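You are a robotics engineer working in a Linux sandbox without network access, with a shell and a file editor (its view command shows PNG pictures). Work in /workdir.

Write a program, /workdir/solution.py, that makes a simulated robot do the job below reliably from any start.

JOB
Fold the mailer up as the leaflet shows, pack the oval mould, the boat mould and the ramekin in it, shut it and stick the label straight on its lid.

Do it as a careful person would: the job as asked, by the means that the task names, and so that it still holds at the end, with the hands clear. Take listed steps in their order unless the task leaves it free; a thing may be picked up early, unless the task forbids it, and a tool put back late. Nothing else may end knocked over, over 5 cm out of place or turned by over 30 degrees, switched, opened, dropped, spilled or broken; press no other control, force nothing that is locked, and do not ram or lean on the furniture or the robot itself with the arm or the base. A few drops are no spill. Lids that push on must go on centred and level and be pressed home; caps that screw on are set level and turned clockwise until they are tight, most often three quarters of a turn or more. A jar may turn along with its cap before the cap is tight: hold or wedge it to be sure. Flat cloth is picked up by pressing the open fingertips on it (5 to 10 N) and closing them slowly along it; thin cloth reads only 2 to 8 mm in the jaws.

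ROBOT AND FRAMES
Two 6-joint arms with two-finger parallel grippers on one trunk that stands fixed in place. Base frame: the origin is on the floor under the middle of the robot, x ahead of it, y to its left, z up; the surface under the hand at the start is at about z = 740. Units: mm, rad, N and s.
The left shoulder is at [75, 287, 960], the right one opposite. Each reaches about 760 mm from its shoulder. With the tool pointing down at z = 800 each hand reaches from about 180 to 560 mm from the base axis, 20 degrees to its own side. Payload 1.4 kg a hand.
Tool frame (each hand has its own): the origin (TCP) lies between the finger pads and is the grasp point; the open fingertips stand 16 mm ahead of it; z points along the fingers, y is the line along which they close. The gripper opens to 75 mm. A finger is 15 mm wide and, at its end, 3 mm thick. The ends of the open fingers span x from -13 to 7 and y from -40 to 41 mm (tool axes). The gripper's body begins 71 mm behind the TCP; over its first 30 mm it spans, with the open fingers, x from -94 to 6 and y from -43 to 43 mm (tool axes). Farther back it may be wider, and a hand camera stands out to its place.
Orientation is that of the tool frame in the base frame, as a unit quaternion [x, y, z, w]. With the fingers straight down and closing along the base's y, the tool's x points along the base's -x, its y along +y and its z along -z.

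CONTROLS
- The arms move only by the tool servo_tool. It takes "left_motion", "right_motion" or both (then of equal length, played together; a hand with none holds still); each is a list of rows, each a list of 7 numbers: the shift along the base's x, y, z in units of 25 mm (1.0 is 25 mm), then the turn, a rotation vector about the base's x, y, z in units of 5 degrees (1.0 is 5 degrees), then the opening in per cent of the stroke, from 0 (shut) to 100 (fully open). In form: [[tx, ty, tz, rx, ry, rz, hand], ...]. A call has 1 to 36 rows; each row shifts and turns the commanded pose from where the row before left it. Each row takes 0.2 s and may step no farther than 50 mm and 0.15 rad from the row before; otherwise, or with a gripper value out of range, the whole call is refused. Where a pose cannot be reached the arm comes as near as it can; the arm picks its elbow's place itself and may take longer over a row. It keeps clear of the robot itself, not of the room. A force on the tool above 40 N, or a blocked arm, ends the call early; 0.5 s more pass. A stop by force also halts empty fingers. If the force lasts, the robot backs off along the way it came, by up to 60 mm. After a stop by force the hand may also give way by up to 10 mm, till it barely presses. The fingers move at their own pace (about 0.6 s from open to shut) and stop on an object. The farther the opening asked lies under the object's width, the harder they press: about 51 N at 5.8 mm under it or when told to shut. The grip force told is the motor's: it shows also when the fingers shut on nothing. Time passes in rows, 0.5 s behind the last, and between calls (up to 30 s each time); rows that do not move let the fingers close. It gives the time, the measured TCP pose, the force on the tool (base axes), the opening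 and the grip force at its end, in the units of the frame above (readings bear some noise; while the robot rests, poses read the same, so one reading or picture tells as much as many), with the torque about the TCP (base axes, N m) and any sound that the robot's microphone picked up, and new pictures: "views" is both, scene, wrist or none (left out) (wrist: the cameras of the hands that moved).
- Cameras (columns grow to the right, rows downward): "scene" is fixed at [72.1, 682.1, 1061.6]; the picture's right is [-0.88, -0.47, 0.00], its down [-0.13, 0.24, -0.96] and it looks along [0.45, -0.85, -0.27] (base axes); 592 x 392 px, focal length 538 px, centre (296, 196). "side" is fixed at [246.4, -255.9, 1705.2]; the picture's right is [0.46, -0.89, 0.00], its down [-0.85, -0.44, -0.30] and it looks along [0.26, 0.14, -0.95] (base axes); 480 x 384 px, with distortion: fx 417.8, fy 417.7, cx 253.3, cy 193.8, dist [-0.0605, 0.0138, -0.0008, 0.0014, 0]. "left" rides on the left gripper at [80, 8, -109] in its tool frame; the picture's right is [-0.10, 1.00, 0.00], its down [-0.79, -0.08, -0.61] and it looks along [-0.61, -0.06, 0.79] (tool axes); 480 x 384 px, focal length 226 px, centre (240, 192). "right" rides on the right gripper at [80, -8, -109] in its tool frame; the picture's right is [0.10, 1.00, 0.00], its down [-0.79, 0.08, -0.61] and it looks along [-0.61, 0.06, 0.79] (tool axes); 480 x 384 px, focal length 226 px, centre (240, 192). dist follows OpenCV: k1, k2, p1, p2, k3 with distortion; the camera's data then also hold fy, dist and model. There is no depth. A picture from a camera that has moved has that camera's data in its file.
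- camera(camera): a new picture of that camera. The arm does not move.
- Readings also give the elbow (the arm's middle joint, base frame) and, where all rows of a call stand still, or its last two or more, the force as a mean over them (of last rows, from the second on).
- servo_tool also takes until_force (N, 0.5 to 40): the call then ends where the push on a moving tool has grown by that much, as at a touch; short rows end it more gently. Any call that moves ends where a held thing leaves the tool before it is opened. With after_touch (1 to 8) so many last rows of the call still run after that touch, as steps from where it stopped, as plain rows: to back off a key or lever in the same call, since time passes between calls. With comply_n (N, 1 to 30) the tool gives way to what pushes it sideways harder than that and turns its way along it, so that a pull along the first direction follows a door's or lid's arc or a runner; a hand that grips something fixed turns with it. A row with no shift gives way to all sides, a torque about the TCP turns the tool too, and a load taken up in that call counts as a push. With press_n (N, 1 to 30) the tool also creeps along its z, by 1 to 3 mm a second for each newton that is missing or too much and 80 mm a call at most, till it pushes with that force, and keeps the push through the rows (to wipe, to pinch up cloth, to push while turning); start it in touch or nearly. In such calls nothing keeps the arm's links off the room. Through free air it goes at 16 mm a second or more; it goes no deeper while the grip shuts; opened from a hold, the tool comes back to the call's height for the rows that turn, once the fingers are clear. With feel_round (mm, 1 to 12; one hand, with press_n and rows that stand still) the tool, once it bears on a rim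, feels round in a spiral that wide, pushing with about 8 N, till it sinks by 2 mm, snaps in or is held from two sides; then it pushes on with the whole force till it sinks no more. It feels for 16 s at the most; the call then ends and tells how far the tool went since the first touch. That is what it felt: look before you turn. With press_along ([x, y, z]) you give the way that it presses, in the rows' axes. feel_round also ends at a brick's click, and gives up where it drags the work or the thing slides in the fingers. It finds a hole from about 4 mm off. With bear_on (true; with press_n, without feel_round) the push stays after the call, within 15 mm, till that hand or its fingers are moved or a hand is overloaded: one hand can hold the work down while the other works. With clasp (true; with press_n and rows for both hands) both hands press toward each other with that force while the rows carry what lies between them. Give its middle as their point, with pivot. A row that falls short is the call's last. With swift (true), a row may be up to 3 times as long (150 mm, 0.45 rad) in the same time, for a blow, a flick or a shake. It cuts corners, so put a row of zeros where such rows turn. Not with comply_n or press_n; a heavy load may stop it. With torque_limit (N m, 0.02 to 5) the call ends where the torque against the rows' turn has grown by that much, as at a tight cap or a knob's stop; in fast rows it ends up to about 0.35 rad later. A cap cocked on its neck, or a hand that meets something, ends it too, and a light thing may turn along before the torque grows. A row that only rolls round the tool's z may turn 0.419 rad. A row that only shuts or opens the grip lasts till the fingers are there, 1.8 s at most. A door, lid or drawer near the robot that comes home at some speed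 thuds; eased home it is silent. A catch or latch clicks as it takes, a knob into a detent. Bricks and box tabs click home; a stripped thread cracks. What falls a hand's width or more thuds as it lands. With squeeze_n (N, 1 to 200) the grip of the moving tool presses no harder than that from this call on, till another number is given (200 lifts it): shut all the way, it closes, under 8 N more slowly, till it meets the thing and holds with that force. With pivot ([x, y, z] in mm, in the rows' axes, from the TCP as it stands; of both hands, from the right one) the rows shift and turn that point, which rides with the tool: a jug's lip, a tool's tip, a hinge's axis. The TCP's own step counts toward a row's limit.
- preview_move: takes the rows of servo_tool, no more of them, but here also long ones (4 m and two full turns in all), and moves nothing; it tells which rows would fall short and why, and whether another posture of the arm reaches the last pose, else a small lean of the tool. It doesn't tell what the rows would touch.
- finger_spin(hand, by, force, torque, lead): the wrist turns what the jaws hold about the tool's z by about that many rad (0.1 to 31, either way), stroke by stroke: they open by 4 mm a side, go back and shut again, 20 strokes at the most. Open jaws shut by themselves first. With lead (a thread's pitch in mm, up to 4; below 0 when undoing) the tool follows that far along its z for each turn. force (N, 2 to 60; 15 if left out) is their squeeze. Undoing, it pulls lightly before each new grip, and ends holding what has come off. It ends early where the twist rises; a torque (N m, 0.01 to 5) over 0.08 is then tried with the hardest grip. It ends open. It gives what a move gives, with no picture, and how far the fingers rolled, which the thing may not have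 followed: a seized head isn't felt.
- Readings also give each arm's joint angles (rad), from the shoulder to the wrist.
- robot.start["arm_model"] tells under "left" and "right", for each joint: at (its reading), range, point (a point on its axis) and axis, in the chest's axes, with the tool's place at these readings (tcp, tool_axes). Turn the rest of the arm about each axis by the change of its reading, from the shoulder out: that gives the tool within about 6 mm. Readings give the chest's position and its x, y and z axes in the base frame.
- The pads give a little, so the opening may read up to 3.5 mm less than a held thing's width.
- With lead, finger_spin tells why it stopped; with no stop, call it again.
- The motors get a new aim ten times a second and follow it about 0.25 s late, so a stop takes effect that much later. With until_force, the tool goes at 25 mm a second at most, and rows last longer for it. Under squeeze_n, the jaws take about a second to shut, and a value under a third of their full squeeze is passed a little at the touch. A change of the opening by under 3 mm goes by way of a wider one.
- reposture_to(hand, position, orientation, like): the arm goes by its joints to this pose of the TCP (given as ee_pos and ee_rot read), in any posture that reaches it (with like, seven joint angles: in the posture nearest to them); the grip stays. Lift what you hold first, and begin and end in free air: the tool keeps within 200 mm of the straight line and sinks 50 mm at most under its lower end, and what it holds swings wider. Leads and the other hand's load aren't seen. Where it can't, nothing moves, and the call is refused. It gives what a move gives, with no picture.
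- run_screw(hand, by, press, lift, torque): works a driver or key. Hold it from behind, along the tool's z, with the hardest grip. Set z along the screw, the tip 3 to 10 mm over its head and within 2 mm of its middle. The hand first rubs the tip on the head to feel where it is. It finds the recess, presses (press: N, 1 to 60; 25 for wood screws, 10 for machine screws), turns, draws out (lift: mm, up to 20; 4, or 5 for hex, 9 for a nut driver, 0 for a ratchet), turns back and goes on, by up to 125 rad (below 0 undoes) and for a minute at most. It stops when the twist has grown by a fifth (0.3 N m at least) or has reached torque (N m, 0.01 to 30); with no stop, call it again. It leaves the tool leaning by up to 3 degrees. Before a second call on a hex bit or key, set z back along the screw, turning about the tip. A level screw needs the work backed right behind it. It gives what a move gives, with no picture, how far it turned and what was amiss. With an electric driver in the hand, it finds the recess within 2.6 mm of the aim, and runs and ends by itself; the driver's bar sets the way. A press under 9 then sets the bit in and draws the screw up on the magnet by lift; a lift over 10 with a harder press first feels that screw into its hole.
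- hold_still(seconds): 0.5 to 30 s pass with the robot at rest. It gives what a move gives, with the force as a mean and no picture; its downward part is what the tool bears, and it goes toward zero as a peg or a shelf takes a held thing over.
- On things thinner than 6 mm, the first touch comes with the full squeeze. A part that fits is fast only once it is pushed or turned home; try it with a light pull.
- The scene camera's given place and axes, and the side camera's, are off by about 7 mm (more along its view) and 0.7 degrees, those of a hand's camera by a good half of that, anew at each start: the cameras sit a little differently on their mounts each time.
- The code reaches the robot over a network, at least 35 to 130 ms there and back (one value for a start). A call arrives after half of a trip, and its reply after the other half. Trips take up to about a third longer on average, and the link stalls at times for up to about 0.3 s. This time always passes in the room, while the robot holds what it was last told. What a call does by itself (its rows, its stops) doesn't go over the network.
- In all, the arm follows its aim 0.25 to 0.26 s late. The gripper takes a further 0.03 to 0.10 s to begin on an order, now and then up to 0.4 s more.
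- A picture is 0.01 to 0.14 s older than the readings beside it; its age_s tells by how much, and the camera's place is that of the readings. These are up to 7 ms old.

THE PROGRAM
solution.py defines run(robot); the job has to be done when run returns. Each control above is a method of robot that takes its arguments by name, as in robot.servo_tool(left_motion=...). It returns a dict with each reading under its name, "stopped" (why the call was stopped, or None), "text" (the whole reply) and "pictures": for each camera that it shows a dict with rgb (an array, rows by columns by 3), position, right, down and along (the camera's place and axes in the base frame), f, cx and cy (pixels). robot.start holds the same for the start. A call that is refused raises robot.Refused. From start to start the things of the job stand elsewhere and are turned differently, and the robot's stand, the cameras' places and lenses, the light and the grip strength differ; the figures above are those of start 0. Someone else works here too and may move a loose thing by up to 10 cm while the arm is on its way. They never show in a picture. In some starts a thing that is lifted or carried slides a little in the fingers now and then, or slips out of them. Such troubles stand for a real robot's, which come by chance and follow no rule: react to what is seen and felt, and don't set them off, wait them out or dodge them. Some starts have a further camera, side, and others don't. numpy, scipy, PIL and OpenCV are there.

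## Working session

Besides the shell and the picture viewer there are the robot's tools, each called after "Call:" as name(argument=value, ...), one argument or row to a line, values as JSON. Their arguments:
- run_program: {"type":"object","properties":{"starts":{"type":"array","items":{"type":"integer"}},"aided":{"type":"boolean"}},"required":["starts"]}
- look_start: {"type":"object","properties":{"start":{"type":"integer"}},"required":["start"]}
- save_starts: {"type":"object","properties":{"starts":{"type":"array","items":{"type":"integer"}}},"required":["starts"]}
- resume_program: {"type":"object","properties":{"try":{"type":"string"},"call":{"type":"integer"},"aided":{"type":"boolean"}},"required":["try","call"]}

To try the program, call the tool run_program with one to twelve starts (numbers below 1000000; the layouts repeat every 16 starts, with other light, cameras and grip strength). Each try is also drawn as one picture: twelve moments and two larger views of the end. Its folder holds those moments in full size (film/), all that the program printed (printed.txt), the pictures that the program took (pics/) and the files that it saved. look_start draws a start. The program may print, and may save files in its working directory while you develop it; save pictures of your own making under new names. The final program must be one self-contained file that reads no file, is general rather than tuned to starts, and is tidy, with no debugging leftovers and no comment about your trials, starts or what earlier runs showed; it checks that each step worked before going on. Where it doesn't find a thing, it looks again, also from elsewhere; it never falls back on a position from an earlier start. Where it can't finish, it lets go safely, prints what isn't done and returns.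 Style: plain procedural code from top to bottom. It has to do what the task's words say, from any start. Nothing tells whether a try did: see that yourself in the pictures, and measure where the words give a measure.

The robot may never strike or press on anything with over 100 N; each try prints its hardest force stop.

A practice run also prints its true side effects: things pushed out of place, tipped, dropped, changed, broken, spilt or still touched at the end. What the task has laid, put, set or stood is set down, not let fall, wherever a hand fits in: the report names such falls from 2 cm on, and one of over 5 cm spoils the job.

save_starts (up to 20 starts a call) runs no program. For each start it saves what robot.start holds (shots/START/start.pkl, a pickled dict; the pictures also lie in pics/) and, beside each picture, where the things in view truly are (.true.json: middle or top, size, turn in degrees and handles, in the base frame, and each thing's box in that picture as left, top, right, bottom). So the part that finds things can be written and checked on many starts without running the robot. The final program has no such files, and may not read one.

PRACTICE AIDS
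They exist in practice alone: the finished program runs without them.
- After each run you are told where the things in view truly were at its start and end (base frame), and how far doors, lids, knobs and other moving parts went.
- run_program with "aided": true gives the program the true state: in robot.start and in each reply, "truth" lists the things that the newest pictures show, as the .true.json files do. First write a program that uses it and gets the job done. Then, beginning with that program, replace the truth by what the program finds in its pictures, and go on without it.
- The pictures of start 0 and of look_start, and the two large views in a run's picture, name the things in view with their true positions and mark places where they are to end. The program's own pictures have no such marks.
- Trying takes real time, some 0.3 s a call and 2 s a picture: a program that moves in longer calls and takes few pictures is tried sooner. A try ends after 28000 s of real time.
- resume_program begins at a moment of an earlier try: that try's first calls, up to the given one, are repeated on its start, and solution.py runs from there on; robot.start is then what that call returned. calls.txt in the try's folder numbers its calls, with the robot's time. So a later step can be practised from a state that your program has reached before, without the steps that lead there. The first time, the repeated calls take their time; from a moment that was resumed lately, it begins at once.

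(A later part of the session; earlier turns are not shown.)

```bash
cd /workdir; cat steps.py lid.py
```

```text
from ops import *
def under(c,r,t,lean,d=16):
    """tip of a pad that leans by lean and carries the edge of a panel of length r, hinged at c and raised by t"""
    if t<90-lean: return np.array([c-r*cs(t)[0],1.5+r*cs(t)[1]])+d*np.array([cs(lean)[1],-cs(lean)[0]])
    return np.array([c-(r-d)*cs(t)[0],1.5+(r-d)*cs(t)[1]])
def prefold(robot):
    a=(18,20,90)
    both(robot,left=path(L,[key(a,[-125,28,80],75)],-1),right=path(R,[key((5,35,90),[85,30,70])]))
    press(robot,R,(5,35,90),[85,30],18)
    run_keys(robot,L,key(a,[-125,28,30],75),key(a,[-122,28,-15],75),side=-1,step=15,tol=2); P('low',at_box(L,-1))
    def arc(t,N=1.2):
        x,z=under(51.5,160,t,18,np.interp(t,[20,60],[16,24])); c,s=cs(t); return key(a,[x,28,z],max(30,75-t),(N*c,0,N*s*0.3))
    run_keys(robot,L,key(a,[-122,28,-15],75),*[arc(t) for t in np.linspace(0,30,7)],side=-1,step=6); P('arc',at_box(L,-1))
    def held(t,w):
        c,s=cs(t); return key(a,[51.5-103*c-33*cs(72)[0]-1.5,28,1.5+103*s+33*cs(72)[1]],w)
    run_keys(robot,L,*[arc(t) for t in np.linspace(30,62,7)],held(66,25),side=-1,step=10); P('arc',at_box(L,-1))
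    run_keys(robot,L,held(66,25),held(66,10),held(66,0),side=-1,still=3); P('pinch',at_box(L,-1),S['r']['left_width'])
    run_keys(robot,R,key((5,35,90),[85,30,15]),key((5,40,90),[100,90,70]),key((5,40,90),[60,150,130]),step=20); P('free')
    run_keys(robot,L,*[held(t,0)-np.r_[0,0,0,(66-t)/66*25,0,0,0,0,0,0] for t in np.linspace(66,0,8)],side=-1,step=12); P('down',at_box(L,-1))
def fold_front(robot):
    press(robot,R,(8,35,0),[22,50],25); P('hold',at_box(R)); sync()
    def arc(t):
        x,z=under(-51.5,57,t,18,11); c,s=cs(t)
        return key((18,20,90),[x-1.5*s,28,z-1.5*c],np.interp(t,[72,80,120,150],[15,25,25,15]),(s,0,c))
    push(robot,L,[arc(t) for t in (72,72,95,118,132)],3,side=-1,most=4.5); P('front',at_box(L,-1))
    push(robot,L,[arc(t) for t in (132,144,152,158,163,168)],5,side=-1,most=24,grow=2.5,slack=2,log='more')
    free=lambda t:np.r_[arc(t)[:7],0,0,0]
    run_keys(robot,L,*[free(t) for t in (150,130,110,90,70)],key((18,20,90),[-80,28,80],25),mv(HOLD,z=85),side=-1,step=15); P('off')
def lidkey(t):
    c,s=cs(t); dn=7*s+28*max(c,0); r=np.interp(t,[30,145],[176,170])
    return key((np.interp(t,[30,90],[20,0]),np.interp(t,[30,90],[42,45]),np.interp(t,[100,145],[0,30])),[51.5+r*c+dn*s,55,1.5+r*s-dn*c])
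def backkey(b,r,N=0):
    c,s=cs(b); d=ramp(r,[50,170],[3,6])
    return key((0,ramp(r,[45,170],[15,45]),ramp(r,[45,170],[45,23])),[51.5+r*c+d*s,ramp(r,[45,170],[35,55]),1.5+r*s-d*c],0,(-N*s*0.5,0,N*c))
HOLD=key((0,40,0),[-20,136,3])
def fold_back(robot):
    press(robot,L,HOLD[:3],HOLD[3:5],25); sync()
    k=lidkey(25); out=np.r_[0,0,0,0,32,12,0,0,0,0]
    run_keys(robot,R,key((8,35,0),[22,50,20]),key((8,35,0),[30,90,70]),key((20,42,0),[170,150,130]),k+out*2,k+out,step=25); P('by',at_box(R))
    run_keys(robot,R,k+out,k,*[lidkey(t) for t in np.linspace(40,135,10)],step=20); P('lid',at_box(R))
    run_keys(robot,R,lidkey(135),backkey(135,130,1),backkey(135,80,2),backkey(135,45,3.5),step=15); P('slid',at_box(R))
    push(robot,R,[backkey(t,45,1) for t in (135,144,152,158,163,167)],5,most=24,grow=2.5,slack=2,log='more')
    run_keys(robot,R,backkey(160,45),backkey(135,45),backkey(135,80),backkey(135,130),*[lidkey(t) for t in np.linspace(135,80,6)],step=20); P('back')
    run_keys(robot,R,lidkey(80),lidkey(80)+out*2,key((0,45,0),[100,175,120]),step=25); P('off')
def mv(k,x=0,y=0,z=0,w=0): return k+np.r_[0,0,0,x,y,z,w,0,0,0]
GRIP=key((0,35,90),[-51.5,48,30])
def grip_front(robot,h):
    run_keys(robot,h,mv(GRIP,-7,30,55,50),mv(GRIP,-7,0,0,50),step=15,tol=2)
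    run_keys(robot,h,mv(GRIP,-7,0,0,50),mv(GRIP,0,0,0,12),GRIP,still=3); P('grip',at_box(h),S['r'][h+'_width'])
def ungrip(robot,h):
    run_keys(robot,h,GRIP,mv(GRIP,-3,0,0,30),mv(GRIP,-3,35,50,30),step=20)
def earkey(sg,e):
    if sg>0:
        p,n=spot('bearL',51.5+ramp(e,[-60,-30,45,90],[24,16,16,22]),84.8+ramp(e,[-60,-30],[33,34]),-ramp(e,[-60,0,60],[14,10,6]),back=ramp(e,[-60,0,90,120,155],[86,88,88,86,84]),bearL=e)
        att=(ramp(e,[25,55,80,115,150],[0,20,42,48,53]),ramp(e,[45,122,150],[45,18,10]),0)
    else:
        p,n=spot('fearL',-51.5-24,84.8+36,-ramp(e,[-60,0,60],[14,9,6]),front=90,fearL=e)
        att=(ramp(e,[0,90,135],[20,12,6]),ramp(e,[0,60],[20,30]),90)
    return key(att,p,0,n*ramp(e,[-30,0,90,140],[0,0.8,1,2.6 if sg>0 else 1.6]))
def free(k): return np.r_[k[:7],0,0,0]
def fold_ear(robot,h,sg):
    k=earkey(sg,-62); end=165 if sg>0 else 155
    run_keys(robot,h,*([key((0,45,0),[60,165,90]),mv(k,10,55,50),mv(k,10)] if sg>0 else [key((15,35,60),[-30,165,100]),mv(k,z=55)]),k,step=20,tol=2.5); P('at',at_box(h))
    for a,b in((-58,90),(90,end)):
        run_keys(robot,h,*[earkey(sg,e) for e in np.linspace(a,b,9 if b==90 else 6)],step=12); P('ear',b,earkey(sg,b)[3:6],at_box(h))
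    run_keys(robot,h,free(earkey(sg,end)),free(earkey(sg,115)),free(earkey(sg,85)),mv(free(earkey(sg,72)),0,15,45),step=15); P('off',W())
LID=key((2,40,90),[55,45,135])
def grip_lid(robot,h):
    run_keys(robot,h,key((5,40,60),[30,190,170],75),mv(LID,5,95,75,75),mv(LID,5,w=75),step=20,tol=3)
    run_keys(robot,h,mv(LID,5,w=75),mv(LID,w=15),LID,LID,LID+np.r_[np.zeros(9),-5],still=2); P('lid',at_box(h),S['r'][h+'_width'],W())
def ungrip_lid(robot,h):
    run_keys(robot,h,LID,mv(LID,w=30),mv(LID,0,95,75,30),key((5,40,60),[20,190,150],30),step=25)
def nudge_back(robot,h):
    k=key((0,45,0),[62,55,150])
    run_keys(robot,h,key((15,45,0),[20,165,110]),mv(k,60,100,0),mv(k,60),step=25)
    run_keys(robot,h,mv(k,60),k,step=12,still=2); P('nudge',at_box(h),W())
    run_keys(robot,h,mv(k,20),mv(k,20,105),step=25)
def anchor(h): S[h]['held']=true_pose(h)
def carry(robot,h,B):
    go(robot,h,B@inv(S['box'])@S[h]['aim'],step=10,rstep=0.04,learn=False); S['box']=B
def rolled(h,a,F=0):
    c=np.array([0,88.2*SIDE[h],0]); Rm=rotv([-np.radians(a)*SIDE[h],0,0]); B=S['box']
    return track(h,[B@pose(Rm,c-Rm@c)@inv(B)@S[h]['held']],step=5,rstep=0.03,still=0)+[(S[h]['held'],S[h]['grip'],np.array([0,0,-F]))]*(F>0)
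def sidekey(a):
    c,s=cs(a); r=104; d=np.interp(a,[15,60],[14,6])
    return key((np.interp(a,[20,70],[15,40]),np.interp(a,[45,90],[40,20]),0),[-8,88.2+r*c+d*s,1.5+r*s-d*c],0,(0,-s*0.8,c*0.8))
def overkey(b):
    c,s=cs(b); r=np.interp(b,[0,90],[46,48]); d=np.interp(b,[0,70],[6,1.5]); y=87-r*s+d*c
    return key((40,np.interp(b,[0,75],[20,0]),0),[-8,y,59.6+r*c+d*s],np.interp(b,[30,75],[0,57]),(0,-c*1.8,-s*1.8))
def tuckkey(b):
    c,s=cs(b); r=42; y=81.4-r*c-1.5*s
    return key((40,0,0),[np.interp(b,[0,60],[-8,0]),y,59.6-r*s+1.5*c+ramp(b,[65,90],[0,7])],np.interp(b,[0,60,90],[96,92,89.9])-y,(0,0,-2*c))
def roll_side(robot,h):
    o=OTHER[h]; a=(20,40,0)
    both(robot,**{h:path(h,[key(a,[0,215,130]),key(a,[0,232,85])]),o:rolled(o,17)}); P('rolled',W())
    run_keys(robot,h,key(a,[0,232,85]),key(a,[0,220,58]),key(a,[0,188,56]),sidekey(42),step=12); P('under',at_box(h))
    both(robot,**{h:path(h,[sidekey(t) for t in(42,51,60)]),o:rolled(o,0)}); P('60',at_box(h),W())
    run_keys(robot,h,*[sidekey(t) for t in np.linspace(60,90,5)]); P('side',at_box(h),W())
    run_keys(robot,h,*[overkey(t) for t in np.linspace(0,90,10)],side=-1); P('over',overkey(90)[3:6],at_box(h,-1))
    mark('over'+h); tuck(robot,h,0)
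    for _ in range(2):
        if 'click' in S['heard']: break
        run_keys(robot,h,key((40,35,0),[-8,83,115],70),key((40,35,0),[-8,81,76],70),key((40,35,0),[-8,34,80],70,(0,-3.5,0)),key((40,10,0),[-8,42,54],50,(0,-2,0)),tuckkey(35),side=-1); P('again',at_box(h,-1))
        tuck(robot,h,35)
    if 'click' not in S['heard']: raise RuntimeError('side not latched')
    run_keys(robot,h,key((30,20,0),[-20,135,110],10),step=20)
def jaw(robot,h,w,**opts):
    r=robot.servo_tool(**{h+'_motion':[[0,0,0,0,0,0,float(w/0.75)]]},**opts); S[h]['grip']=w; take(r)
    return r[h+'_width'],r[h+'_grip_force']
def tuck(robot,h,first):
    S['heard']=[]; log=lambda n:P(n,at_box(h,-1),S['r'][h+'_width'],S['r'][h+'_grip_force'],S['heard'],A(h[0].upper()+'top',h[0].upper()+'inner'))
    for t0,t1 in((first,60),(60,90)): run_keys(robot,h,*[tuckkey(t) for t in np.linspace(t0,t1,4)],side=-1,step=5)
    log('tuck'); k=key((40,0,0),[0,84.8,25],15); w=9.7; width=S['r'][h+'_width']
    for i in range(8):
        if 'click' in S['heard']: break
        if i: run_keys(robot,h,k)
        if i or width>10.3: width=jaw(robot,h,w)[0]
        play(robot,{h:path(h,[np.r_[k[:5],21,S[h]['grip'],0,0,-6]],still=1)}); log((round(w,1),width)); jaw(robot,h,15)
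        w+=0.3*(width<9.5)-0.3*(width>10.3)
    jaw(robot,h,25); run_keys(robot,h,mv(k,w=10),mv(k,z=59,w=10),step=20); log('off')
    seat(robot,h)
def seat(robot,h):
    a=(25,45,0)
    run_keys(robot,h,key((35,10,0),[0,75,90]),key(a,[3,63,75]),key(a,[3,63,54]),key(a,[3,63,54],0,(0,0,-10)),step=10,still=2); P('seat',at_box(h),S['heard'])
    run_keys(robot,h,key(a,[3,63,54]),key(a,[0,70,90]),step=20); P('off',S['heard'])
def sound(): return [l for l in S['r']['text'].split('\n') if not l.startswith(('left_','right_','chest','time_s','left joints','right joints','stops'))]
def swap(robot,h):
    o=OTHER[h]; run_keys(robot,h,mv(GRIP,-7,70,75,50),step=25)
    ungrip(robot,o); run_keys(robot,o,key((15,35,60),[-70,150,100])); sync(); grip_front(robot,h)
def W(): return A('front','back','lid')
def run(robot):
    robot.camera(camera='side')
    fold_front(robot); mark('front'); fold_back(robot); mark('back'); ears(robot)
def ears(robot):
    robot.camera(camera='side'); sync()
    run_keys(robot,R,key((0,45,0),[100,175,120]),key((0,35,60),[-30,150,130]),step=25)
    grip_front(robot,R); run_keys(robot,L,mv(HOLD,z=15),mv(HOLD,-20,20,80)); sync(); carry(robot,R,planar(392,-10,0)); sync()
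    grip_lid(robot,L); ungrip(robot,R); sync(); fold_ear(robot,R,1); mark('bearR')
    ungrip_lid(robot,L); sync(); grip_lid(robot,R); sync(); fold_ear(robot,L,1); mark('bearL'); sides(robot)
def sides(robot):
    robot.camera(camera='side'); sync()
    run_keys(robot,L,key((15,35,60),[-70,150,100]),step=25); grip_front(robot,L); ungrip_lid(robot,R); sync(); fold_ear(robot,R,-1); mark('ears')
    sync(); anchor(L); roll_side(robot,R); mark('sideR')
    swap(robot,R); sync(); fold_ear(robot,L,-1); sync(); anchor(R); roll_side(robot,L); mark('sideL')
def t(robot):
    robot.camera(camera='side'); sync()
    anchor(L); roll_side(robot,R); mark('sideR')
    swap(robot,R); sync(); fold_ear(robot,L,-1); sync(); anchor(R); roll_side(robot,L); mark('sideL')
    ungrip(robot,R); robot.camera(camera='side'); robot.camera(camera='scene')
from steps import *
def lidpt(lam,r,d,y):
    """a point r along the lid from its crease and d in front of it, the lid being tipped forward by lam"""
    c,s=cs(lam); return np.array([53-r*s-d*c,y,59.1+r*c-d*s])
def load(k,F): return np.r_[k[:7],F]
def steady(o,down,F=np.zeros(3),p=np.zeros(3)):
    """a row that keeps a holding hand where it took hold, bearing down and taking up the other hand's force F at p"""
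    T=S[o]['held']; return [(T,0,np.r_[[0,0,-down]-F,TIP,np.cross(p-at(T,TIP),-F)])]
def take_lid(robot,o):
    """the box's frame follows this hand from now on, as if the lid that it pinches stood upright"""
    p=at_box(o); S['box']=S['box']@shifted(np.eye(4),[p[0]+S['r'][o+'_width']/2-53.7,0,0])
    anchor(o); S[o].update(rel=inv(S[o]['held'])@S['box'],way=np.zeros(6),F=np.zeros(3)); play(robot,{o:steady(o,4)})
def creep(robot,h,keyat,hinge,axes,first,last,N,name):
    """bend a panel of the lid step by step with one fingertip, pushing as hard as it takes"""
    o=OTHER[h]; grid=np.linspace(first,last+30,30)
    bearing=lambda p:np.degrees(np.arctan2(-(p-hinge)[0],(p-hinge)[axes]))%360
    table=np.unwrap([bearing(keyat(t)[3:6]) for t in grid],period=360); table-=360*(table[0]>180); goal=first
    for i in range(24):
        S['box']=true_pose(o)@S[o]['rel']; p=at_box(h,-1); a=np.interp((bearing(p)+90)%360-90,table,grid)
        P('creep',round(a),'r',round(np.hypot(*(p-hinge)[[0,axes]])),'N',round(N,1),p,A(name,'lid'))
        if a>last-5 and goal==last: return
        if i: N=np.clip(N+np.clip((goal-a-4)/8,-1,1),2.5,9)
        goal=min(a+20,last); S[h]['F']=np.zeros(3); tr=[kpose(h,load(keyat(t),keyat(t)[7:]*N),-1) for t in((a+goal)/2,goal,goal)]
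        play(robot,{h:tr,o:[steady(o,4,0.8*F[:3]*[1,1,0],at(T,F[3:]))[0] for T,_,F in tr]})
    raise RuntimeError(name)
def wingkey(w):
    c,s=cs(w); r=ramp(w,[100,150],[36,33]); d=r*s-ramp(w,[0,45,90,135],[8,6,3,1.5])*c; y=77+r*c+ramp(w,[0,90,150],[0,4,2])*s
    gap=ramp(w,[50,85],[0,d+8]) if w<85 else d+ramp(w,[85,150,175],[8,4,-4])
    return key((0,ramp(w,[80,150],[55,74]),90),lidpt(0,47,d,y),max(gap,0),(-c,-s,0))
def fold_wing(robot,h):
    k=free(wingkey(-28)); o=OTHER[h]
    run_keys(robot,h,key((5,45,80),[30,190,150]),mv(k,0,45,25),k,side=-1,step=20,tol=3); P('at',at_box(h,-1))
    run_keys(robot,h,k,free(wingkey(5)),side=-1)
    creep(robot,h,wingkey,lidpt(0,47,0,77),1,0,145,2.5,h[0].upper()+'wing')
    play(robot,{h:path(h,[load(wingkey(w),wingkey(w)[7:]*N) for w,N in((145,3),(160,2),(175,0))],side=-1,still=2),o:steady(o,4)}); P('flat',S['r'][h+'_width'],at_box(h))
    run_keys(robot,h,*[free(wingkey(w)) for w in(175,150,120,100)],mv(free(wingkey(100)),0,60,25),side=-1,step=15); P('off',W())
TOP=key((2,35,90),lidpt(0,84,0,42))
def grip_top(robot,h):
    run_keys(robot,h,key((5,40,70),[30,170,210],60),mv(TOP,0,55,80,60),mv(TOP,w=60),step=20,tol=3)
    run_keys(robot,h,mv(TOP,w=60),mv(TOP,w=15),TOP,still=3); P('top',at_box(h),S['r'][h+'_width'],W()); sync(); take_lid(robot,h)
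def ungrip_top(robot,h):
    k=np.r_[TOP[:3],at_box(h),0,0,0,0]
    run_keys(robot,h,k,mv(k,w=30),mv(k,0,55,80,30),key((5,40,70),[20,170,210],30),step=25)
def flappt(lam,f,rho,off,y):
    c,s=cs(f); return lidpt(lam,100.9+rho*c+off*s,rho*s-off*c,y)
def twistkey(lam,f,w=0,rho=14): return key((lam+f,25,90),flappt(lam,f,rho,0,25),w)
def fold_flap(robot,h):
    log=lambda n:P(n,at_box(h),S['r'][h+'_width'],A('flap','lid','back','Lwing','Rwing'))
    run_keys(robot,h,twistkey(0,0,50,70)+np.r_[0,0,0,0,35,0,0,0,0,0],twistkey(0,0,50),step=20,tol=2)
    run_keys(robot,h,twistkey(0,0,50),twistkey(0,0,15),twistkey(0,0),still=3); log('pinch')
    for a,b in(((0,0),(-15,55)),((-15,55),(-35,114))):
        run_keys(robot,h,load(twistkey(*a),(0,0,-2)),load(twistkey(*b),(0,0,-2)),still=4); log(b)
    run_keys(robot,h,twistkey(-35,114),twistkey(-24,88),twistkey(-8,61)); log('back')
    run_keys(robot,h,twistkey(-8,61),twistkey(-8,61,30),twistkey(-8,61,30,75)+np.r_[0,0,0,0,28,0,0,0,0,0],step=15); log('off')
def rearkey(lam,r,back,w,n=0,N=0,f=0):
    c,s=cs(lam+f); cl,sl=cs(lam)
    return key((back,45,90),lidpt(lam,r,-1.5,24)+[ramp(lam,[0,40],[4,0]),0,0],w,(-N*c-n*cl,0,-N*s-n*sl))
def roofkey(lam,f,n=0):
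    r=ramp(f,[60,90,119],[85,80,72]); d=lidpt(lam,r,-1.5,0)-flappt(lam,f,36,1.5,0); N=max(f-58,0)*0.045
    return rearkey(lam,r,np.degrees(np.arctan2(d[2],d[0])),np.linalg.norm(d),(n*85-N*(36+101*cs(f)[0]))/r,N,f)
def shut(robot,h):
    log=lambda n:P(n,at_box(h,1),at_box(h,-1),S['r'][h+'_width'],A('flap','lid','back','Lwing','Rwing'),at_box(OTHER[h],-1))
    k=rearkey(-24,85,0,75); S['heard']=[]
    run_keys(robot,h,mv(k,0,35,70),mv(k,0,15,25),k,side=1,step=15,tol=2); log('at')
    run_keys(robot,h,k,rearkey(5,85,-5,75,1),side=1); log('on')
    n=push(robot,h,[rearkey(lam,85,ramp(lam,[5,42],[-5,-18]),75,1) for lam in(5,24,42,42)],1.5,side=1,most=5,slack=3,log='tip'); log(n)
    keys=[rearkey(42,85,-18,75,n),rearkey(42,85,-18,48,n),roofkey(42,60,n),roofkey(43,76,n),roofkey(45,92,n),roofkey(48,108,n),roofkey(52,119,n),roofkey(60,119,n),roofkey(67,115,n),rearkey(73,70,24,40,n*1.3),rearkey(82,69,9,54,n+2),rearkey(93,69,5,60,8)]
    for a,b in zip(keys,keys[1:]): run_keys(robot,h,a,b,side=1,step=6); log(b[3:6])
    run_keys(robot,h,rearkey(85,69,5,60),rearkey(60,69,5,60),key((10,45,90),[-10,130,170],40),side=1,step=15); log(S['heard'])
STRIP=key((10,45,0),[0,85,61],9)
def hold_strip(robot,h):
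    run_keys(robot,h,key((15,40,0),[-20,170,150],9),mv(STRIP,0,25,45),mv(STRIP,z=13),side=-1,step=20,tol=1.5)
    run_keys(robot,h,mv(STRIP,z=13),mv(STRIP,z=-1),load(mv(STRIP,z=-1),(0,-1,-10)),side=-1,step=4,still=2); P('strip',at_box(h,-1))
    run_keys(robot,h,load(mv(STRIP,z=-1),(0,-1,-10)),load(mv(STRIP,z=-1),(0,-1.5,-24)),side=-1,still=2); P('strip',at_box(h,-1),S['r'][h+'_ft_force'])
def let_strip(robot,h):
    run_keys(robot,h,load(STRIP,(0,0,-12)),STRIP,mv(STRIP,0,10,15),mv(STRIP,0,60,60),side=-1,step=20)
def fresh(robot,h):
    r=robot.hold_still(seconds=0.5); p=np.array(r[h+'_ee_pos'])+[0,0,15]
    take(robot.reposture_to(hand=h,position=list(p),orientation=list(r[h+'_ee_rot']),like=list(r[h+'_joint angles'])))
    S[h].update(Tc=pose(readpose(r,h)[:3,:3],p),aim=true_pose(h),way=np.zeros(6))
def lid(robot):
    robot.camera(camera='side'); fresh(robot,L); sync(); carry(robot,R,planar(412,10,0)); ungrip(robot,R); sync(); wings(robot)
def wings(robot):
    grip_top(robot,R); fold_wing(robot,L); sync(); grip_top(robot,L); ungrip_top(robot,R); fold_wing(robot,R); ungrip_top(robot,L); mark('wings'); t2(robot)
def t2(robot):
    robot.camera(camera='side'); sync(); assert min(S['ang']['wingL'],S['ang']['wingR'])>85
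    hold_strip(robot,L); sync(); fold_flap(robot,R); mark('flap'); shut(robot,R); let_strip(robot,L); mark('shut'); robot.hold_still(seconds=10); robot.camera(camera='side'); robot.camera(camera='scene'); P(W())
def t(robot):
    robot.camera(camera='side'); sync()
    anchor(L); roll_side(robot,R); mark('sideR')
    swap(robot,R); sync(); fold_ear(robot,L,-1); sync(); anchor(R); roll_side(robot,L); mark('sideL'); lid(robot)
```

```bash
cd /workdir; cat find.py room.py label.py
```

```text
from cal import *
MOULDS={'oval':(40.5,27,19,0.66,0.58),'boat':(41,17,17,0.66,0.5),'ramekin':(26,26,22,0.9,0.9)}
CELL=3.0
GRID=np.stack(np.meshgrid(np.arange(130,860,CELL),np.arange(-680,560,CELL),indexing='ij'),-1)
def chroma(rgb):
    a=cv2.GaussianBlur(rgb.astype(np.float32),(0,0),0.8)+3
    grey=np.median(a[345:380,170:310].reshape(-1,3),0); a=a*(grey.mean()/grey*[0.98,0.98,1.04])**0.7
    total=a.sum(2); return (a[...,0]-a[...,1])/total,(a[...,1]-a[...,2])/total,total
def tinted(v):
    if 'grey' not in v:
        rg,gb,total=chroma(v['rgb']); green=(rg<-0.035)&(gb>0.015)
        v.update(grey=np.clip((0.075-gb-0.5*np.abs(rg))/0.065,0,1),green=green,light=total/np.median(total[green] if green.any() else total))
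    return v
def from_above(v,image,z,outside=0):
    P=np.dstack([GRID,np.full(GRID.shape[:2],z)]); u=proj(v['C'],P).astype(np.float32)
    return cv2.remap(np.where(v['mask']>0,outside,image).astype(np.float32),u[...,0],u[...,1],cv2.INTER_LINEAR,borderValue=outside)
def on_grid(image,p): return map_coordinates(image,np.moveaxis((p[...,:2]-GRID[0,0])/CELL,-1,0),order=1,mode='nearest')
def find_table(views):
    """the frame of the table's front right corner"""
    front=[]; right=[]
    for v in map(tinted,views):
        top=cv2.morphologyEx(np.float32(v['green']),cv2.MORPH_OPEN,np.ones((5,5))); soft=cv2.GaussianBlur(top,(0,0),2)
        rim=(top>cv2.erode(top,np.ones((3,3))))&(cv2.dilate(v['mask'],np.ones((7,7)))==0)&(cv2.dilate(v['grey'],np.ones((7,7)))>0.5)
        u=np.argwhere(rim)[:,::-1]; n=np.c_[cv2.Sobel(soft,-1,1,0)[rim],cv2.Sobel(soft,-1,0,1)[rim]]; n/=np.linalg.norm(n,axis=1)[:,None]+1e-6
        p=on_plane(v['C'],u,TABLE); d=on_plane(v['C'],u+np.c_[-n[:,1],n[:,0]],TABLE)-p; d/=np.linalg.norm(d,axis=1)[:,None]+1e-6
        low=on_plane(v['C'],u,TABLE-25); near=np.linalg.norm(p-v['C'][:3,3],axis=1)<650
        front.append(np.where(low[:,:1]>p[:,:1],low,p)[near&(d[:,1]<-0.9),:2]); right.append(p[near&(d[:,0]>0.9)&(p[:,1]<-250),:2])
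    front=np.concatenate(front); right=np.concatenate(right)
    if len(front)<100 or len(right)<30: return None
    def peak(x):
        g=np.arange(x.min(),x.max()+1); votes=np.exp(-((x[:,None]-g)/3)**2).sum(0); return votes.max(),g[votes.argmax()]
    (_,x),a=max((peak(front[::3]@planar(0,0,a)[:2,0]),a) for a in np.arange(-5,5.1,0.25))
    R=planar(0,0,a)[:2,:2]
    return planar(*R@[x,peak(right@R[:,1])[1]],a)
def free_map(views,B):
    """where the table is bare, or covered by no more than the flat blank"""
    votes=total=0
    for v in map(tinted,views):
        d=np.linalg.norm(GRID-v['C'][:2,3],axis=-1); weight=from_above(v,np.ones_like(v['grey']),TABLE)/(1+(d/(v['C'][2,3]-TABLE))**2)**3
        votes=votes+weight*from_above(v,v['green'],TABLE); total=total+weight
    card=blank_gap((GRID-B[:2,3])@B[:2,:2])<8
    return cv2.morphologyEx(np.uint8((votes>0.5*total)&(total>1e-3)|card),cv2.MORPH_CLOSE,cv2.getStructuringElement(cv2.MORPH_ELLIPSE,(9,9)))
def mould_points(name):
    a,b,h,fa,fb=MOULDS[name]; t=np.linspace(0,2*np.pi,72,endpoint=False)
    return np.r_[np.c_[a*np.cos(t),b*np.sin(t),h+0*t],np.c_[a*fa*np.cos(t),b*fb*np.sin(t),0*t]]
def fit_mould(v,name,B,reaches=(7,5,3,2,2)):
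    """match a mould's outline to the picture; gives its pose and the share of the outline that fits"""
    t=np.linspace(0,2*np.pi,48,endpoint=False); n=np.c_[np.cos(t),np.sin(t)]; M=mould_points(name); C=v['C']
    moved=lambda x:B@pose(rotv([0,0,np.radians(x[2])]),[x[0],x[1],0]); x=np.zeros(4)
    for reach in reaches:
        P=M[(proj(C,at(moved(x),M))@n.T).argmax(0)]; u=proj(C,at(moved(x),P))+n*(0.7+x[3]); k=np.clip(np.int32(u),0,[479,383])
        off,g=find_edges(v['grey'],u,n,reach); ok=(g>0.25)&(v['mask'][k[:,1],k[:,0]]==0)
        gaps=lambda x:((proj(C,at(moved(x),P))-u)*n).sum(1)+0.7+x[3]-off
        w=ok/np.sqrt(1+(gaps(x)/(reach/3))**2); x=solve(lambda x:np.r_[gaps(x)*w,x*[0.03,0.03,0.02,6]],x,1,0.01)
    inside=map_coordinates(v['grey'],(u-n*3).T[::-1],order=1,mode='nearest')
    return moved(x),np.mean(ok*inside*np.exp(-(gaps(x)*np.linalg.norm(B[:3,3]-C[:3,3])/FOC/1.6)**2))
def find_mould(v,name,near=None,most=130,z=TABLE):
    """the place in this view that looks most like the mould, and how well it does"""
    a,b,h,_,_=MOULDS[name]; grey=from_above(tinted(v),v['grey'],z+h-3,0.4); g=np.stack(np.meshgrid(*[np.arange(-18,19)*CELL]*2,indexing='ij'),-1)
    turns=np.arange(-90,90,15) if a>b else [0]; scores=[]
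    for t in turns:
        p=g@planar(0,0,t)[:2,:2]; oval=lambda d:np.hypot(p[...,0]/(a+d),p[...,1]/(b+d))<1; ring=oval(11)&~oval(4)
        scores.append(cv2.filter2D(grey,-1,np.float32(oval(-2)/oval(-2).sum()-ring/ring.sum())))
    score=np.max(scores,0)*(np.linalg.norm(GRID-near[:2],axis=-1)<most if near is not None else 1); found=[(0,None)]
    for _ in range(5):
        i=np.unravel_index(score.argmax(),score.shape)
        if score[i]<0.45: break
        B=planar(*GRID[i],turns[np.argmax([s[i] for s in scores])]); B[2,3]=z; B,share=fit_mould(v,name,B); score[np.linalg.norm(GRID-GRID[i],axis=-1)<25]=0
        light=np.median(map_coordinates(v['light'],proj(v['C'],at(B,mould_points(name)[:72]*[0.7,0.7,1])).T[::-1],order=1,mode='nearest'))
        found.append((share,B,light))
    return sorted(found[1:],key=lambda f:-f[0])
def find_label(v,z=TABLE+75):
    """the label on its feeder: a white oblong on dark blue"""
    rg,gb,total=chroma(v['rgb']); light=tinted(v)['light']; blue=(gb<-0.005)&(light<1.3)
    white=np.uint8(from_above(v,(light>1.6)&(v['grey']>0.5),z)>0.5); blue=from_above(v,blue,z); best=(0,None)
    for c in cv2.findContours(cv2.morphologyEx(cv2.morphologyEx(white,cv2.MORPH_CLOSE,np.ones((5,5))),cv2.MORPH_OPEN,np.ones((7,7))),cv2.RETR_LIST,cv2.CHAIN_APPROX_NONE)[0]:
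        (j,i),size,a=cv2.minAreaRect(c); size=(np.array(size)+1)*CELL
        if np.abs(np.sort(size)-[52,76]).max()>14: continue
        B=planar(*GRID[0,0]+np.array([i,j])*CELL,(180-a-90*(size[1]>size[0]))%180-90); B[2,3]=z
        share=on_grid(blue,at(B,[[x,y,0] for x in(5,20,35,50) for y in(-38,38)]+[[52,y,0] for y in(-20,0,20)])).mean()
        best=max(best,(share,B),key=lambda b:b[0])
    return fit_label(v,best[1]) if best[0]>0.5 else None
def label_outline():
    t=np.linspace(-0.85,0.85,12); o=np.ones(12)
    return np.r_[np.c_[38*t,26*o],np.c_[38*t,-26*o],np.c_[38*o,26*t],np.c_[-38*o,26*t]],np.repeat([[0,1],[0,-1],[1,0],[-1,0]],12,0)
def fit_label(v,B,f=None):
    P,N=[np.c_[a,np.zeros(48)] for a in label_outline()]; C=v['C']; f=v['rgb'][...,2].astype(np.float32) if f is None else f
    moved=lambda x:B@pose(rotv([0,0,np.radians(x[2])]),[x[0],x[1],x[3]]); x=np.zeros(4)
    for reach in (5,4,2,2):
        u=proj(C,at(moved(x),P)); t=proj(C,at(moved(x),P+np.cross([0,0,1],N)))-u; n=np.c_[-t[:,1],t[:,0]]/np.linalg.norm(t,axis=1)[:,None]
        n*=np.sign(((proj(C,at(moved(x),P+N))-u)*n).sum(1))[:,None]; off,g=find_edges(f,u,n,reach); k=np.clip(np.int32(u),0,[479,383]); ok=(g>15)&(v['mask'][k[:,1],k[:,0]]==0)
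        gaps=lambda x:((proj(C,at(moved(x),P))-u)*n).sum(1)+0.35-off
        w=ok/np.sqrt(1+(gaps(x)/(reach/3))**2); x=solve(lambda x:np.r_[gaps(x)*w,x*[0.03,0.03,0.03,0.3]],x,1,0.01)
    return moved(x) if np.mean(ok&(np.abs(gaps(x))<1))>0.6 else None
from find import *
def box_gap(p,centre,half):
    d=np.abs(p-centre)-half; return np.linalg.norm(np.maximum(d,0),axis=-1)+np.minimum(d.max(-1),0)
def balls(h,q,w):
    """centres and radii of balls that stand for the arm; the first six are the fingers' ends"""
    T,P,A=fk(h,q); both=lambda p:[[x,s*y,z,r] for x,y,z,r in p for s in(1,-1)]
    hand=np.array(both([(1,w/2+1,14,3),(-6,w/2+2,-3,9),(-16,w/2+3,-22,14),(-45,w/2+10,-45,16),(-82,w/2+14,-56,14),(-6,w/2+14,-52,14)])+both([(x,34,z,14) for x in(-82,-44,-6) for z in(-74,-90)])
        +[[88,8*SIDE[h],-118,23],[45,4*SIDE[h],-118,8],[-44,0,-135,32],[-44,0,-175,32]])
    arm=[P[4],P[4]+A[4]*40,P[3]+A[3]*12,P[3]-A[3]*12,*[P[3]+(P[2]-P[3])*t for t in(0.25,0.5,0.75,1)]]
    return np.r_[at(T,hand[:,:3]),arm],np.r_[hand[:,3],[38]*len(arm)]
def room_gap(h,q,w,parts=False):
    """the arm's least distance from the stand, the wall, the table, the leaflet and the feeder"""
    c,r=balls(h,q,w); p=at(inv(S['table']),c); gaps=dict(stand=box_gap(c,[0,0,821],[165,435,39])-r,wall=p[:,1]+15-r,table=(box_gap(p,[500,500,-15],[500,500,15])-r)[6:])
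    if 'leaflet' in S: x,y=S['leaflet']; gaps['leaflet']=np.maximum((x+0.45*p[:,2]-p[:,0])*0.9,p[:,1]-y)-r
    if 'label' in S: gaps['feeder']=box_gap(at(inv(S['label']),c),[45,0,-38],[59,60,38])-r+6*(np.arange(len(r))<4)
    return {k:round(float(g.min())) for k,g in gaps.items()} if parts else min(g.min() for g in gaps.values())
def reach(h,T,seed=None):
    """joint angles for a pose with some travel to spare, or None"""
    for q in ([seed] if seed is not None else [])+[[0.3,0.4,1.0,0.7,1.57,j] for j in(0,1.4,-1.4)]:
        q,e=ik(h,T,q,30)
        if e<0.5:
            read=q-S[h]['off']; return q if np.all((read>LO+0.04)&(read<HI-0.04)) and q[2]>0.42 else None
def margin(h,poses,w):
    least=1e3; q=None
    for T in poses:
        q=reach(h,T,q)
        if q is None: return -1e3
        least=min(least,room_gap(h,q,w))
    return least
def swing(h,T,grip=None,start=None):
    """rows that lead to a pose by turning all joints evenly"""
    q0=ik(h,S[h]['aim'] if start is None else start,joints(h))[0]; q1=reach(h,T,q0); q1=ik(h,T,q0)[0] if q1 is None else q1
    n=int(max(np.abs(q1-q0).max()/0.13,np.linalg.norm(fk(h,q0)[0][:3,3]-T[:3,3])/38))+1
    return [(fk(h,q0+(q1-q0)*t)[0],S[h]['grip'] if grip is None else grip,np.zeros(3)) for t in np.r_[np.arange(1,n+1)/n,1]]
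from lid import *
from room import *
def thing(n): return [a for a in dev.R[0].known.values() if a['name']==n][0]
def snap(robot,name,cams=(L,R)):
    ims=[robot.camera(camera=c)['pictures'][c]['rgb'][:384] for c in cams]
    cv2.imwrite(f's{dev.R[0].n:03d}_{name}.png',np.hstack(ims)[...,::-1]); a=thing('label'); b=true_box()
    print(name,at(inv(b),a['centre']),'yaw',round(a['yaw']+90-heading(b)),a['tilt'],a['foot_top_z'],{k:v for k,v in a.items() if k not in('name','centre','yaw','tilt','size','foot_top_z','box')},'tip',where(R),where(L),S['r']['right_width'],S['r']['right_ft_force'],b[:2,3])
def pinch_pose(B,x,z,y=0,pitch=36):
    Rm=rotv([0,np.radians(pitch),0])@tool(-30,90,-90,[0,0,0])[:3,:3]; return B@pose(Rm,np.array([x,y,z])-Rm@TIP)
def take_label(robot):
    B=S['label']; play(robot,{R:swing(R,pinch_pose(B,-75,70,10),24)}); go(robot,R,pinch_pose(B,-62,18,8),step=15)
    B=fit_label(look(robot,R),B); print('refit',(inv(S['label'])@B)[:3,3],heading(inv(S['label'])@B)); S['label']=B
    go(robot,R,pinch_pose(B,-44,5),step=10,tol=1.5); go(robot,R,pinch_pose(B,-29,4),step=5,tol=1)
    jaw(robot,R,0)
    go(robot,R,pinch_pose(B,-27,20),pinch_pose(B,-28,45),pinch_pose(B,-40,80),step=6)
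def lay_label(robot):
    B=S['box']@shifted(np.eye(4),[0,-18,61]); arc=lambda a:pinch_pose(B,36-57*cs(a)[0]-8,57*cs(a)[1]+6)
    play(robot,{R:swing(R,shifted(arc(38),[0,0,45]))}); go(robot,R,shifted(arc(38),[0,0,10]),step=12,tol=1); snap(robot,'over'); mark('over')
    go(robot,R,*[arc(a) for a in(38,28,16,4)],step=4); snap(robot,'laid')
    a=(-4,28,90); run_keys(robot,L,key(a,[40,110,130]),key(a,[28,-18,100]),step=20); press(robot,L,a,[26,-18],14,z=60); snap(robot,'press')
    jaw(robot,R,8); snap(robot,'open'); T=S[R]['aim']
    for i in range(1,5): go(robot,R,shifted(T,bv([-6*i,0,0])),step=3); P(where(R),S['r']['right_ft_force'])
    snap(robot,'out'); go(robot,R,shifted(T,bv([-35,-40,50])),step=15)
    run_keys(robot,L,key(a,[26,-18,62]),key(a,[26,10,100]),key((0,40,0),[30,150,130])); snap(robot,'end'); mark('off')
def run(robot):
    robot.camera(camera='side'); fresh(robot,L); fresh(robot,R); sync(); S['table']=S['G']@planar(354,-434,0)
    go(robot,R,shifted(S[R]['aim'],[0,-80,60])); play(robot,{R:swing(R,tool(0,15,0,[430,-300,930]),75),L:swing(L,tool(-90,50,0,[430,190,850]),75)})
    S['label']=find_label(look(robot,R)); print(S['label'][:3,3],at(S['G'],thing('label')['centre'])); take_label(robot); mark('label'); lay_label(robot)
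```

```bash
cd /workdir; cat viz.py | head -80; echo ------; cat t1.py | head -60; cat devlog.py | head -50; ls
```

```text
"""dev only: renderer and clearance checks"""
from cal import *
from scipy.spatial import ConvexHull,cKDTree
CUBE=np.array([[a,b,c] for a in(-1,1) for b in(-1,1) for c in(-1,1)],float)
def cyl(a,b,r):
    a=np.array(a,float);b=np.array(b,float);d=(b-a)/np.linalg.norm(b-a);u=np.cross(d,[0.3,0.5,0.81]);u/=np.linalg.norm(u);v=np.cross(d,u)
    c=np.array([np.cos(t)*u+np.sin(t)*v for t in np.arange(10)*np.pi/5])*r
    return np.r_[a+c,b+c]
def boxp(x0,x1,y0,y1,z0,z1): return np.array([[x,y,z] for x in(x0,x1) for y in(y0,y1) for z in(z0,z1)],float)
SEC=[(16,-3.5,5.5,3),(-3,-18,5,6),(-22,-35.5,5,12.2),(-42,-62,5,21.3),(-52,-94,5,24),(-61,-94,5,26.6)]
def hand_parts(w,s=1):
    out={}
    for sg,n in((1,'f+'),(-1,'f-')):
        for k,(a,b) in enumerate(zip(SEC,SEC[1:])):
            out[n+str(k)]=np.array([[x,sg*(w/2+y),z] for z,x0,x1,t in(a,b) for x,y in((x0,0),(x1,0),(x1,t),(x0,t*0.5))],float)
    out['body']=boxp(-94,6,-46,46,-101,-61); out['wrist']=cyl([-44,0,-101],[-44,0,-195],30)
    out['cam']=CUBE*15+[88,8*s,-118]; out['stalk']=cyl([-20,0,-118],[80,8*s,-118],5)
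    return out
def arm_parts(h,T,w,q=None):
    if q is None: q,e=ik(h,T)
    _,P,A=fk(h,q); out={k:at(T,v) for k,v in hand_parts(w,SIDE[h]).items()}
    out['j5']=cyl(P[4]-A[4]*30,P[4]+A[4]*62,32); out['l4']=cyl(P[3],P[4]+A[4]*45,28); out['j4']=cyl(P[3]-A[3]*38,P[3]+A[3]*38,32)
    out['fore']=cyl(P[2]+(P[3]-P[2])*0.1,P[3],34); out['upper']=cyl(P[1],P[2],38)
    return out
def card_parts(B,ang):
    F=frames(ang); return {n:at(B@F[i],np.r_[np.c_[POLY[i],np.zeros(len(POLY[i]))],np.c_[POLY[i],np.full(len(POLY[i]),3.)]]) for i,n in enumerate(NAMES)}
def cloud(V,gap=3.0):
    H=ConvexHull(V,qhull_options='QJ'); out=[]
    for a,b,c in V[H.simplices]:
        n=int(max(np.linalg.norm(b-a),np.linalg.norm(c-a),np.linalg.norm(c-b))/gap)+1; i,j=np.triu_indices(n+1); u=i/n; v=(j-i)/n
        out.append(a+np.outer(u,b-a)+np.outer(v,c-a))
    return np.concatenate(out)
def gap(U,V):
    """distance between two convex point sets (negative: overlap), by separating directions"""
    v=U.mean(0)-V.mean(0); best=-1e9
    for i in range(60):
        n=np.linalg.norm(v)
        if n<1e-3: break
        w=U[(U@v).argmin()]-V[(V@v).argmax()]; best=max(best,w@v/n)
        if n-best<0.2: return best
        d=w-v; v=v+d*np.clip(-(v@d)/(d@d+1e-12),0,1)
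    if best>0: return best
    E=np.r_[ConvexHull(U,qhull_options='QJ').equations[:,:3],-ConvexHull(V,qhull_options='QJ').equations[:,:3],DIRS]
    return max(best,((V@E.T).min(0)-(U@E.T).max(0)).max())
DIRS=np.random.default_rng(0).normal(size=(400,3)); DIRS/=np.linalg.norm(DIRS,axis=1)[:,None]
def gaps(A_,B_,lim=12):
    out={}
    for a,U in A_.items():
        for b,V in B_.items():
            if np.any(U.min(0)-V.max(0)>lim) or np.any(V.min(0)-U.max(0)>lim): continue
            g=gap(U,V); k=(a[:2] if a[0]=='f' and a[1] in '+-' else a,b[:2] if b[0]=='f' and b[1] in '+-' else b)
            if g<lim: out[k]=min(out.get(k,99),g)
    return ' '.join(f'{a}/{b}={g:.0f}' for (a,b),g in sorted(out.items(),key=lambda x:x[1]))
def render(groups,target,az,el,scale=1.0,size=(400,330)):
    W,H=size; d=-np.array([np.cos(np.radians(el))*np.cos(np.radians(az)),np.cos(np.radians(el))*np.sin(np.radians(az)),np.sin(np.radians(el))])
    r=np.array([-np.sin(np.radians(az)),np.cos(np.radians(az)),0]); R=np.column_stack([r,np.cross(d,r),d])
    img=np.full((H,W,3),235,np.uint8); Z=np.full((H,W),1e9); ID=np.zeros((H,W),int); k=0
    for parts,col in groups:
        for n,V in parts.items():
            k+=n[-1] not in '1234' or n[0]!='f'; Q=(V-target)@R*scale+[W/2,H/2,0]; hull=ConvexHull(Q,qhull_options='QJ')
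            for s,e in zip(hull.simplices,hull.equations):
                if e[2]>-0.02: continue
                m=np.zeros((H,W),np.uint8); cv2.fillConvexPoly(m,np.int32(np.round(Q[s,:2])),1); y,x=np.nonzero(m)
                z=np.clip(-(e[0]*x+e[1]*y+e[3])/e[2],Q[s,2].min(),Q[s,2].max()); ok=z<Z[y,x]; y,x=y[ok],x[ok]; Z[y,x]=z[ok]; ID[y,x]=k
                img[y,x]=np.clip(np.array(col)*(0.65+0.45*(e[:3]@[-0.35,-0.55,-0.75])),0,255)
    img[1:,1:][(ID[1:,1:]!=ID[:-1,1:])|(ID[1:,1:]!=ID[1:,:-1])]//=2
    return img
def scene(B,ang,hands,edge=None,views=((180,20),(-90,10),(180,89)),scale=0.8,label='',only=None,size=(400,330)):
    edge=B[0,3]-90 if edge is None else edge
    g=[({'t':boxp(edge,900,-600,600,715,740)},(110,150,100)),(card_parts(B,ang),(110,170,220))]
    for h,(T,w,*q) in hands.items():
        p=arm_parts(h,T,w,*q); g.append(({k:v for k,v in p.items() if k not in('upper','fore')},(230,170,150) if h=='left' else (150,150,230)))
    im=np.hstack([render(g,B[:3,3]+[10,0,80],a,e,scale,size) for a,e in views]); cv2.putText(im,label,(4,14),0,0.45,(0,0,0),1)
    return im
def check(B,ang,hands,lim=10):
    p={h:arm_parts(h,*v) for h,v in hands.items()}; out=[]
    for h,v in hands.items():
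        q,e=ik(h,v[0]); m=np.degrees(np.minimum(q-LO,HI-q))
        out.append(f"{h[0]}: q={np.degrees(q).round().astype(int)}"+(f' UNREACH {e:.0f}' if e>1 else '')+' '+gaps(p[h],card_parts(B,ang),lim)+' '+gaps({k:v for k,v in p[h].items() if k[0]!='f' or k=='fore'},{'table':boxp(200,900,-600,600,715,740),'stand':boxp(-100,165,-435,435,783,860)},20))
    if len(p)==2: out.append('LR: '+gaps(p['left'],p['right'],30))
------
from viz import *
from room import *
S['right']=dict(off=np.zeros(6)); S['left']=dict(off=np.zeros(6))
B=planar(410,5,0); ang=sym(front=89,back=89,lid=3,outer=90,top=92,inner=87,fear=89,bear=89); C=card_parts(B,ang); C={k:v for k,v in C.items() if k[:4] not in('fear','bear','oute')}
for name,h,x,y in(('oval','right',0,43),('boat','left',0,-53)):
  a,b,ht,fa,fb=MOULDS[name]; s=SIDE[h]
  for back,turn,roll,gx in((36,5,10,0),(36,5,13,0),(38,5,13,0),(36,8,10,0),(36,0,16,0),(38,3,13,-2),(34,3,13,-5)):
    G=lean(h,back,3,0,[gx,0,ht-1],np.array([-1,0,8.])); Rm=rotv([-np.radians(roll)*s,0,0]); c=np.array([0,s*b*fb,0])
    M=B@pose(rotv([0,0,np.radians(-turn*s)]),[x,y,3])@pose(Rm,c-Rm@c); out=[]
    for z in(0,60):
        T=shifted(M@G,[0,0,z]); q=reach(h,T); p=arm_parts(h,T,2*b+5,q); out.append(gaps(p,C,9)+('' if q is not None else ' NO'))
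    print(name,back,turn,roll,gx,*out,sep=' | ')
T=B@lean('left',6,15,90,[-5,-9.7,14]); print(gaps(arm_parts('left',T,12),C,20),reach('left',T))
import pickle, copy
class Proxy:
    def __init__(s,robot,state=None):
        s._r=robot; s.start=robot.start; s.Refused=robot.Refused; s._f=open('log.pkl','wb'); s.n=0; s.known={}; s.tag=''; s.last=robot.start
        s._dump('start',{},robot.start)
    def _dump(s,name,kw,r):
        s.known.update({a['name']:a for a in r.get('truth') or []})
        pickle.dump(dict(n=s.n,name=name,kw=kw,r=r,tag=s.tag),s._f); s._f.flush()
    def __getattr__(s,name):
        f=getattr(s._r,name)
        def call(**kw):
            r=f(**kw); s.n+=1; s._dump(name,kw,r); s.last=r; return r
        return call
def load(path):
    out=[]
    with open(path+'/log.pkl','rb') as f:
        while True:
            try: out.append(pickle.load(f))
            except EOFError: return out
__pycache__
cal.py
calan.py
calan2.py
calan3.py
core.py
dev.py
devlog.py
exp1.py
exp10.py
exp11.py
exp12.py
exp13.py
exp2.py
exp3.py
exp4.py
exp5.py
exp6.py
exp7.py
exp8.py
exp9.py
find.py
kin.py
label.py
lid.py
lid_070.py
lid_075.py
lid_old.py
mk.sh
mkstub.sh
mont.py
mountfit.py
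o.sh
ops.py
outl.py
outl2.py
pics
replay.py
room.py
runs
shape.py
shots
solution.py
start0
steps.py
t1.py
t2.py
vis.py
viz.py
```

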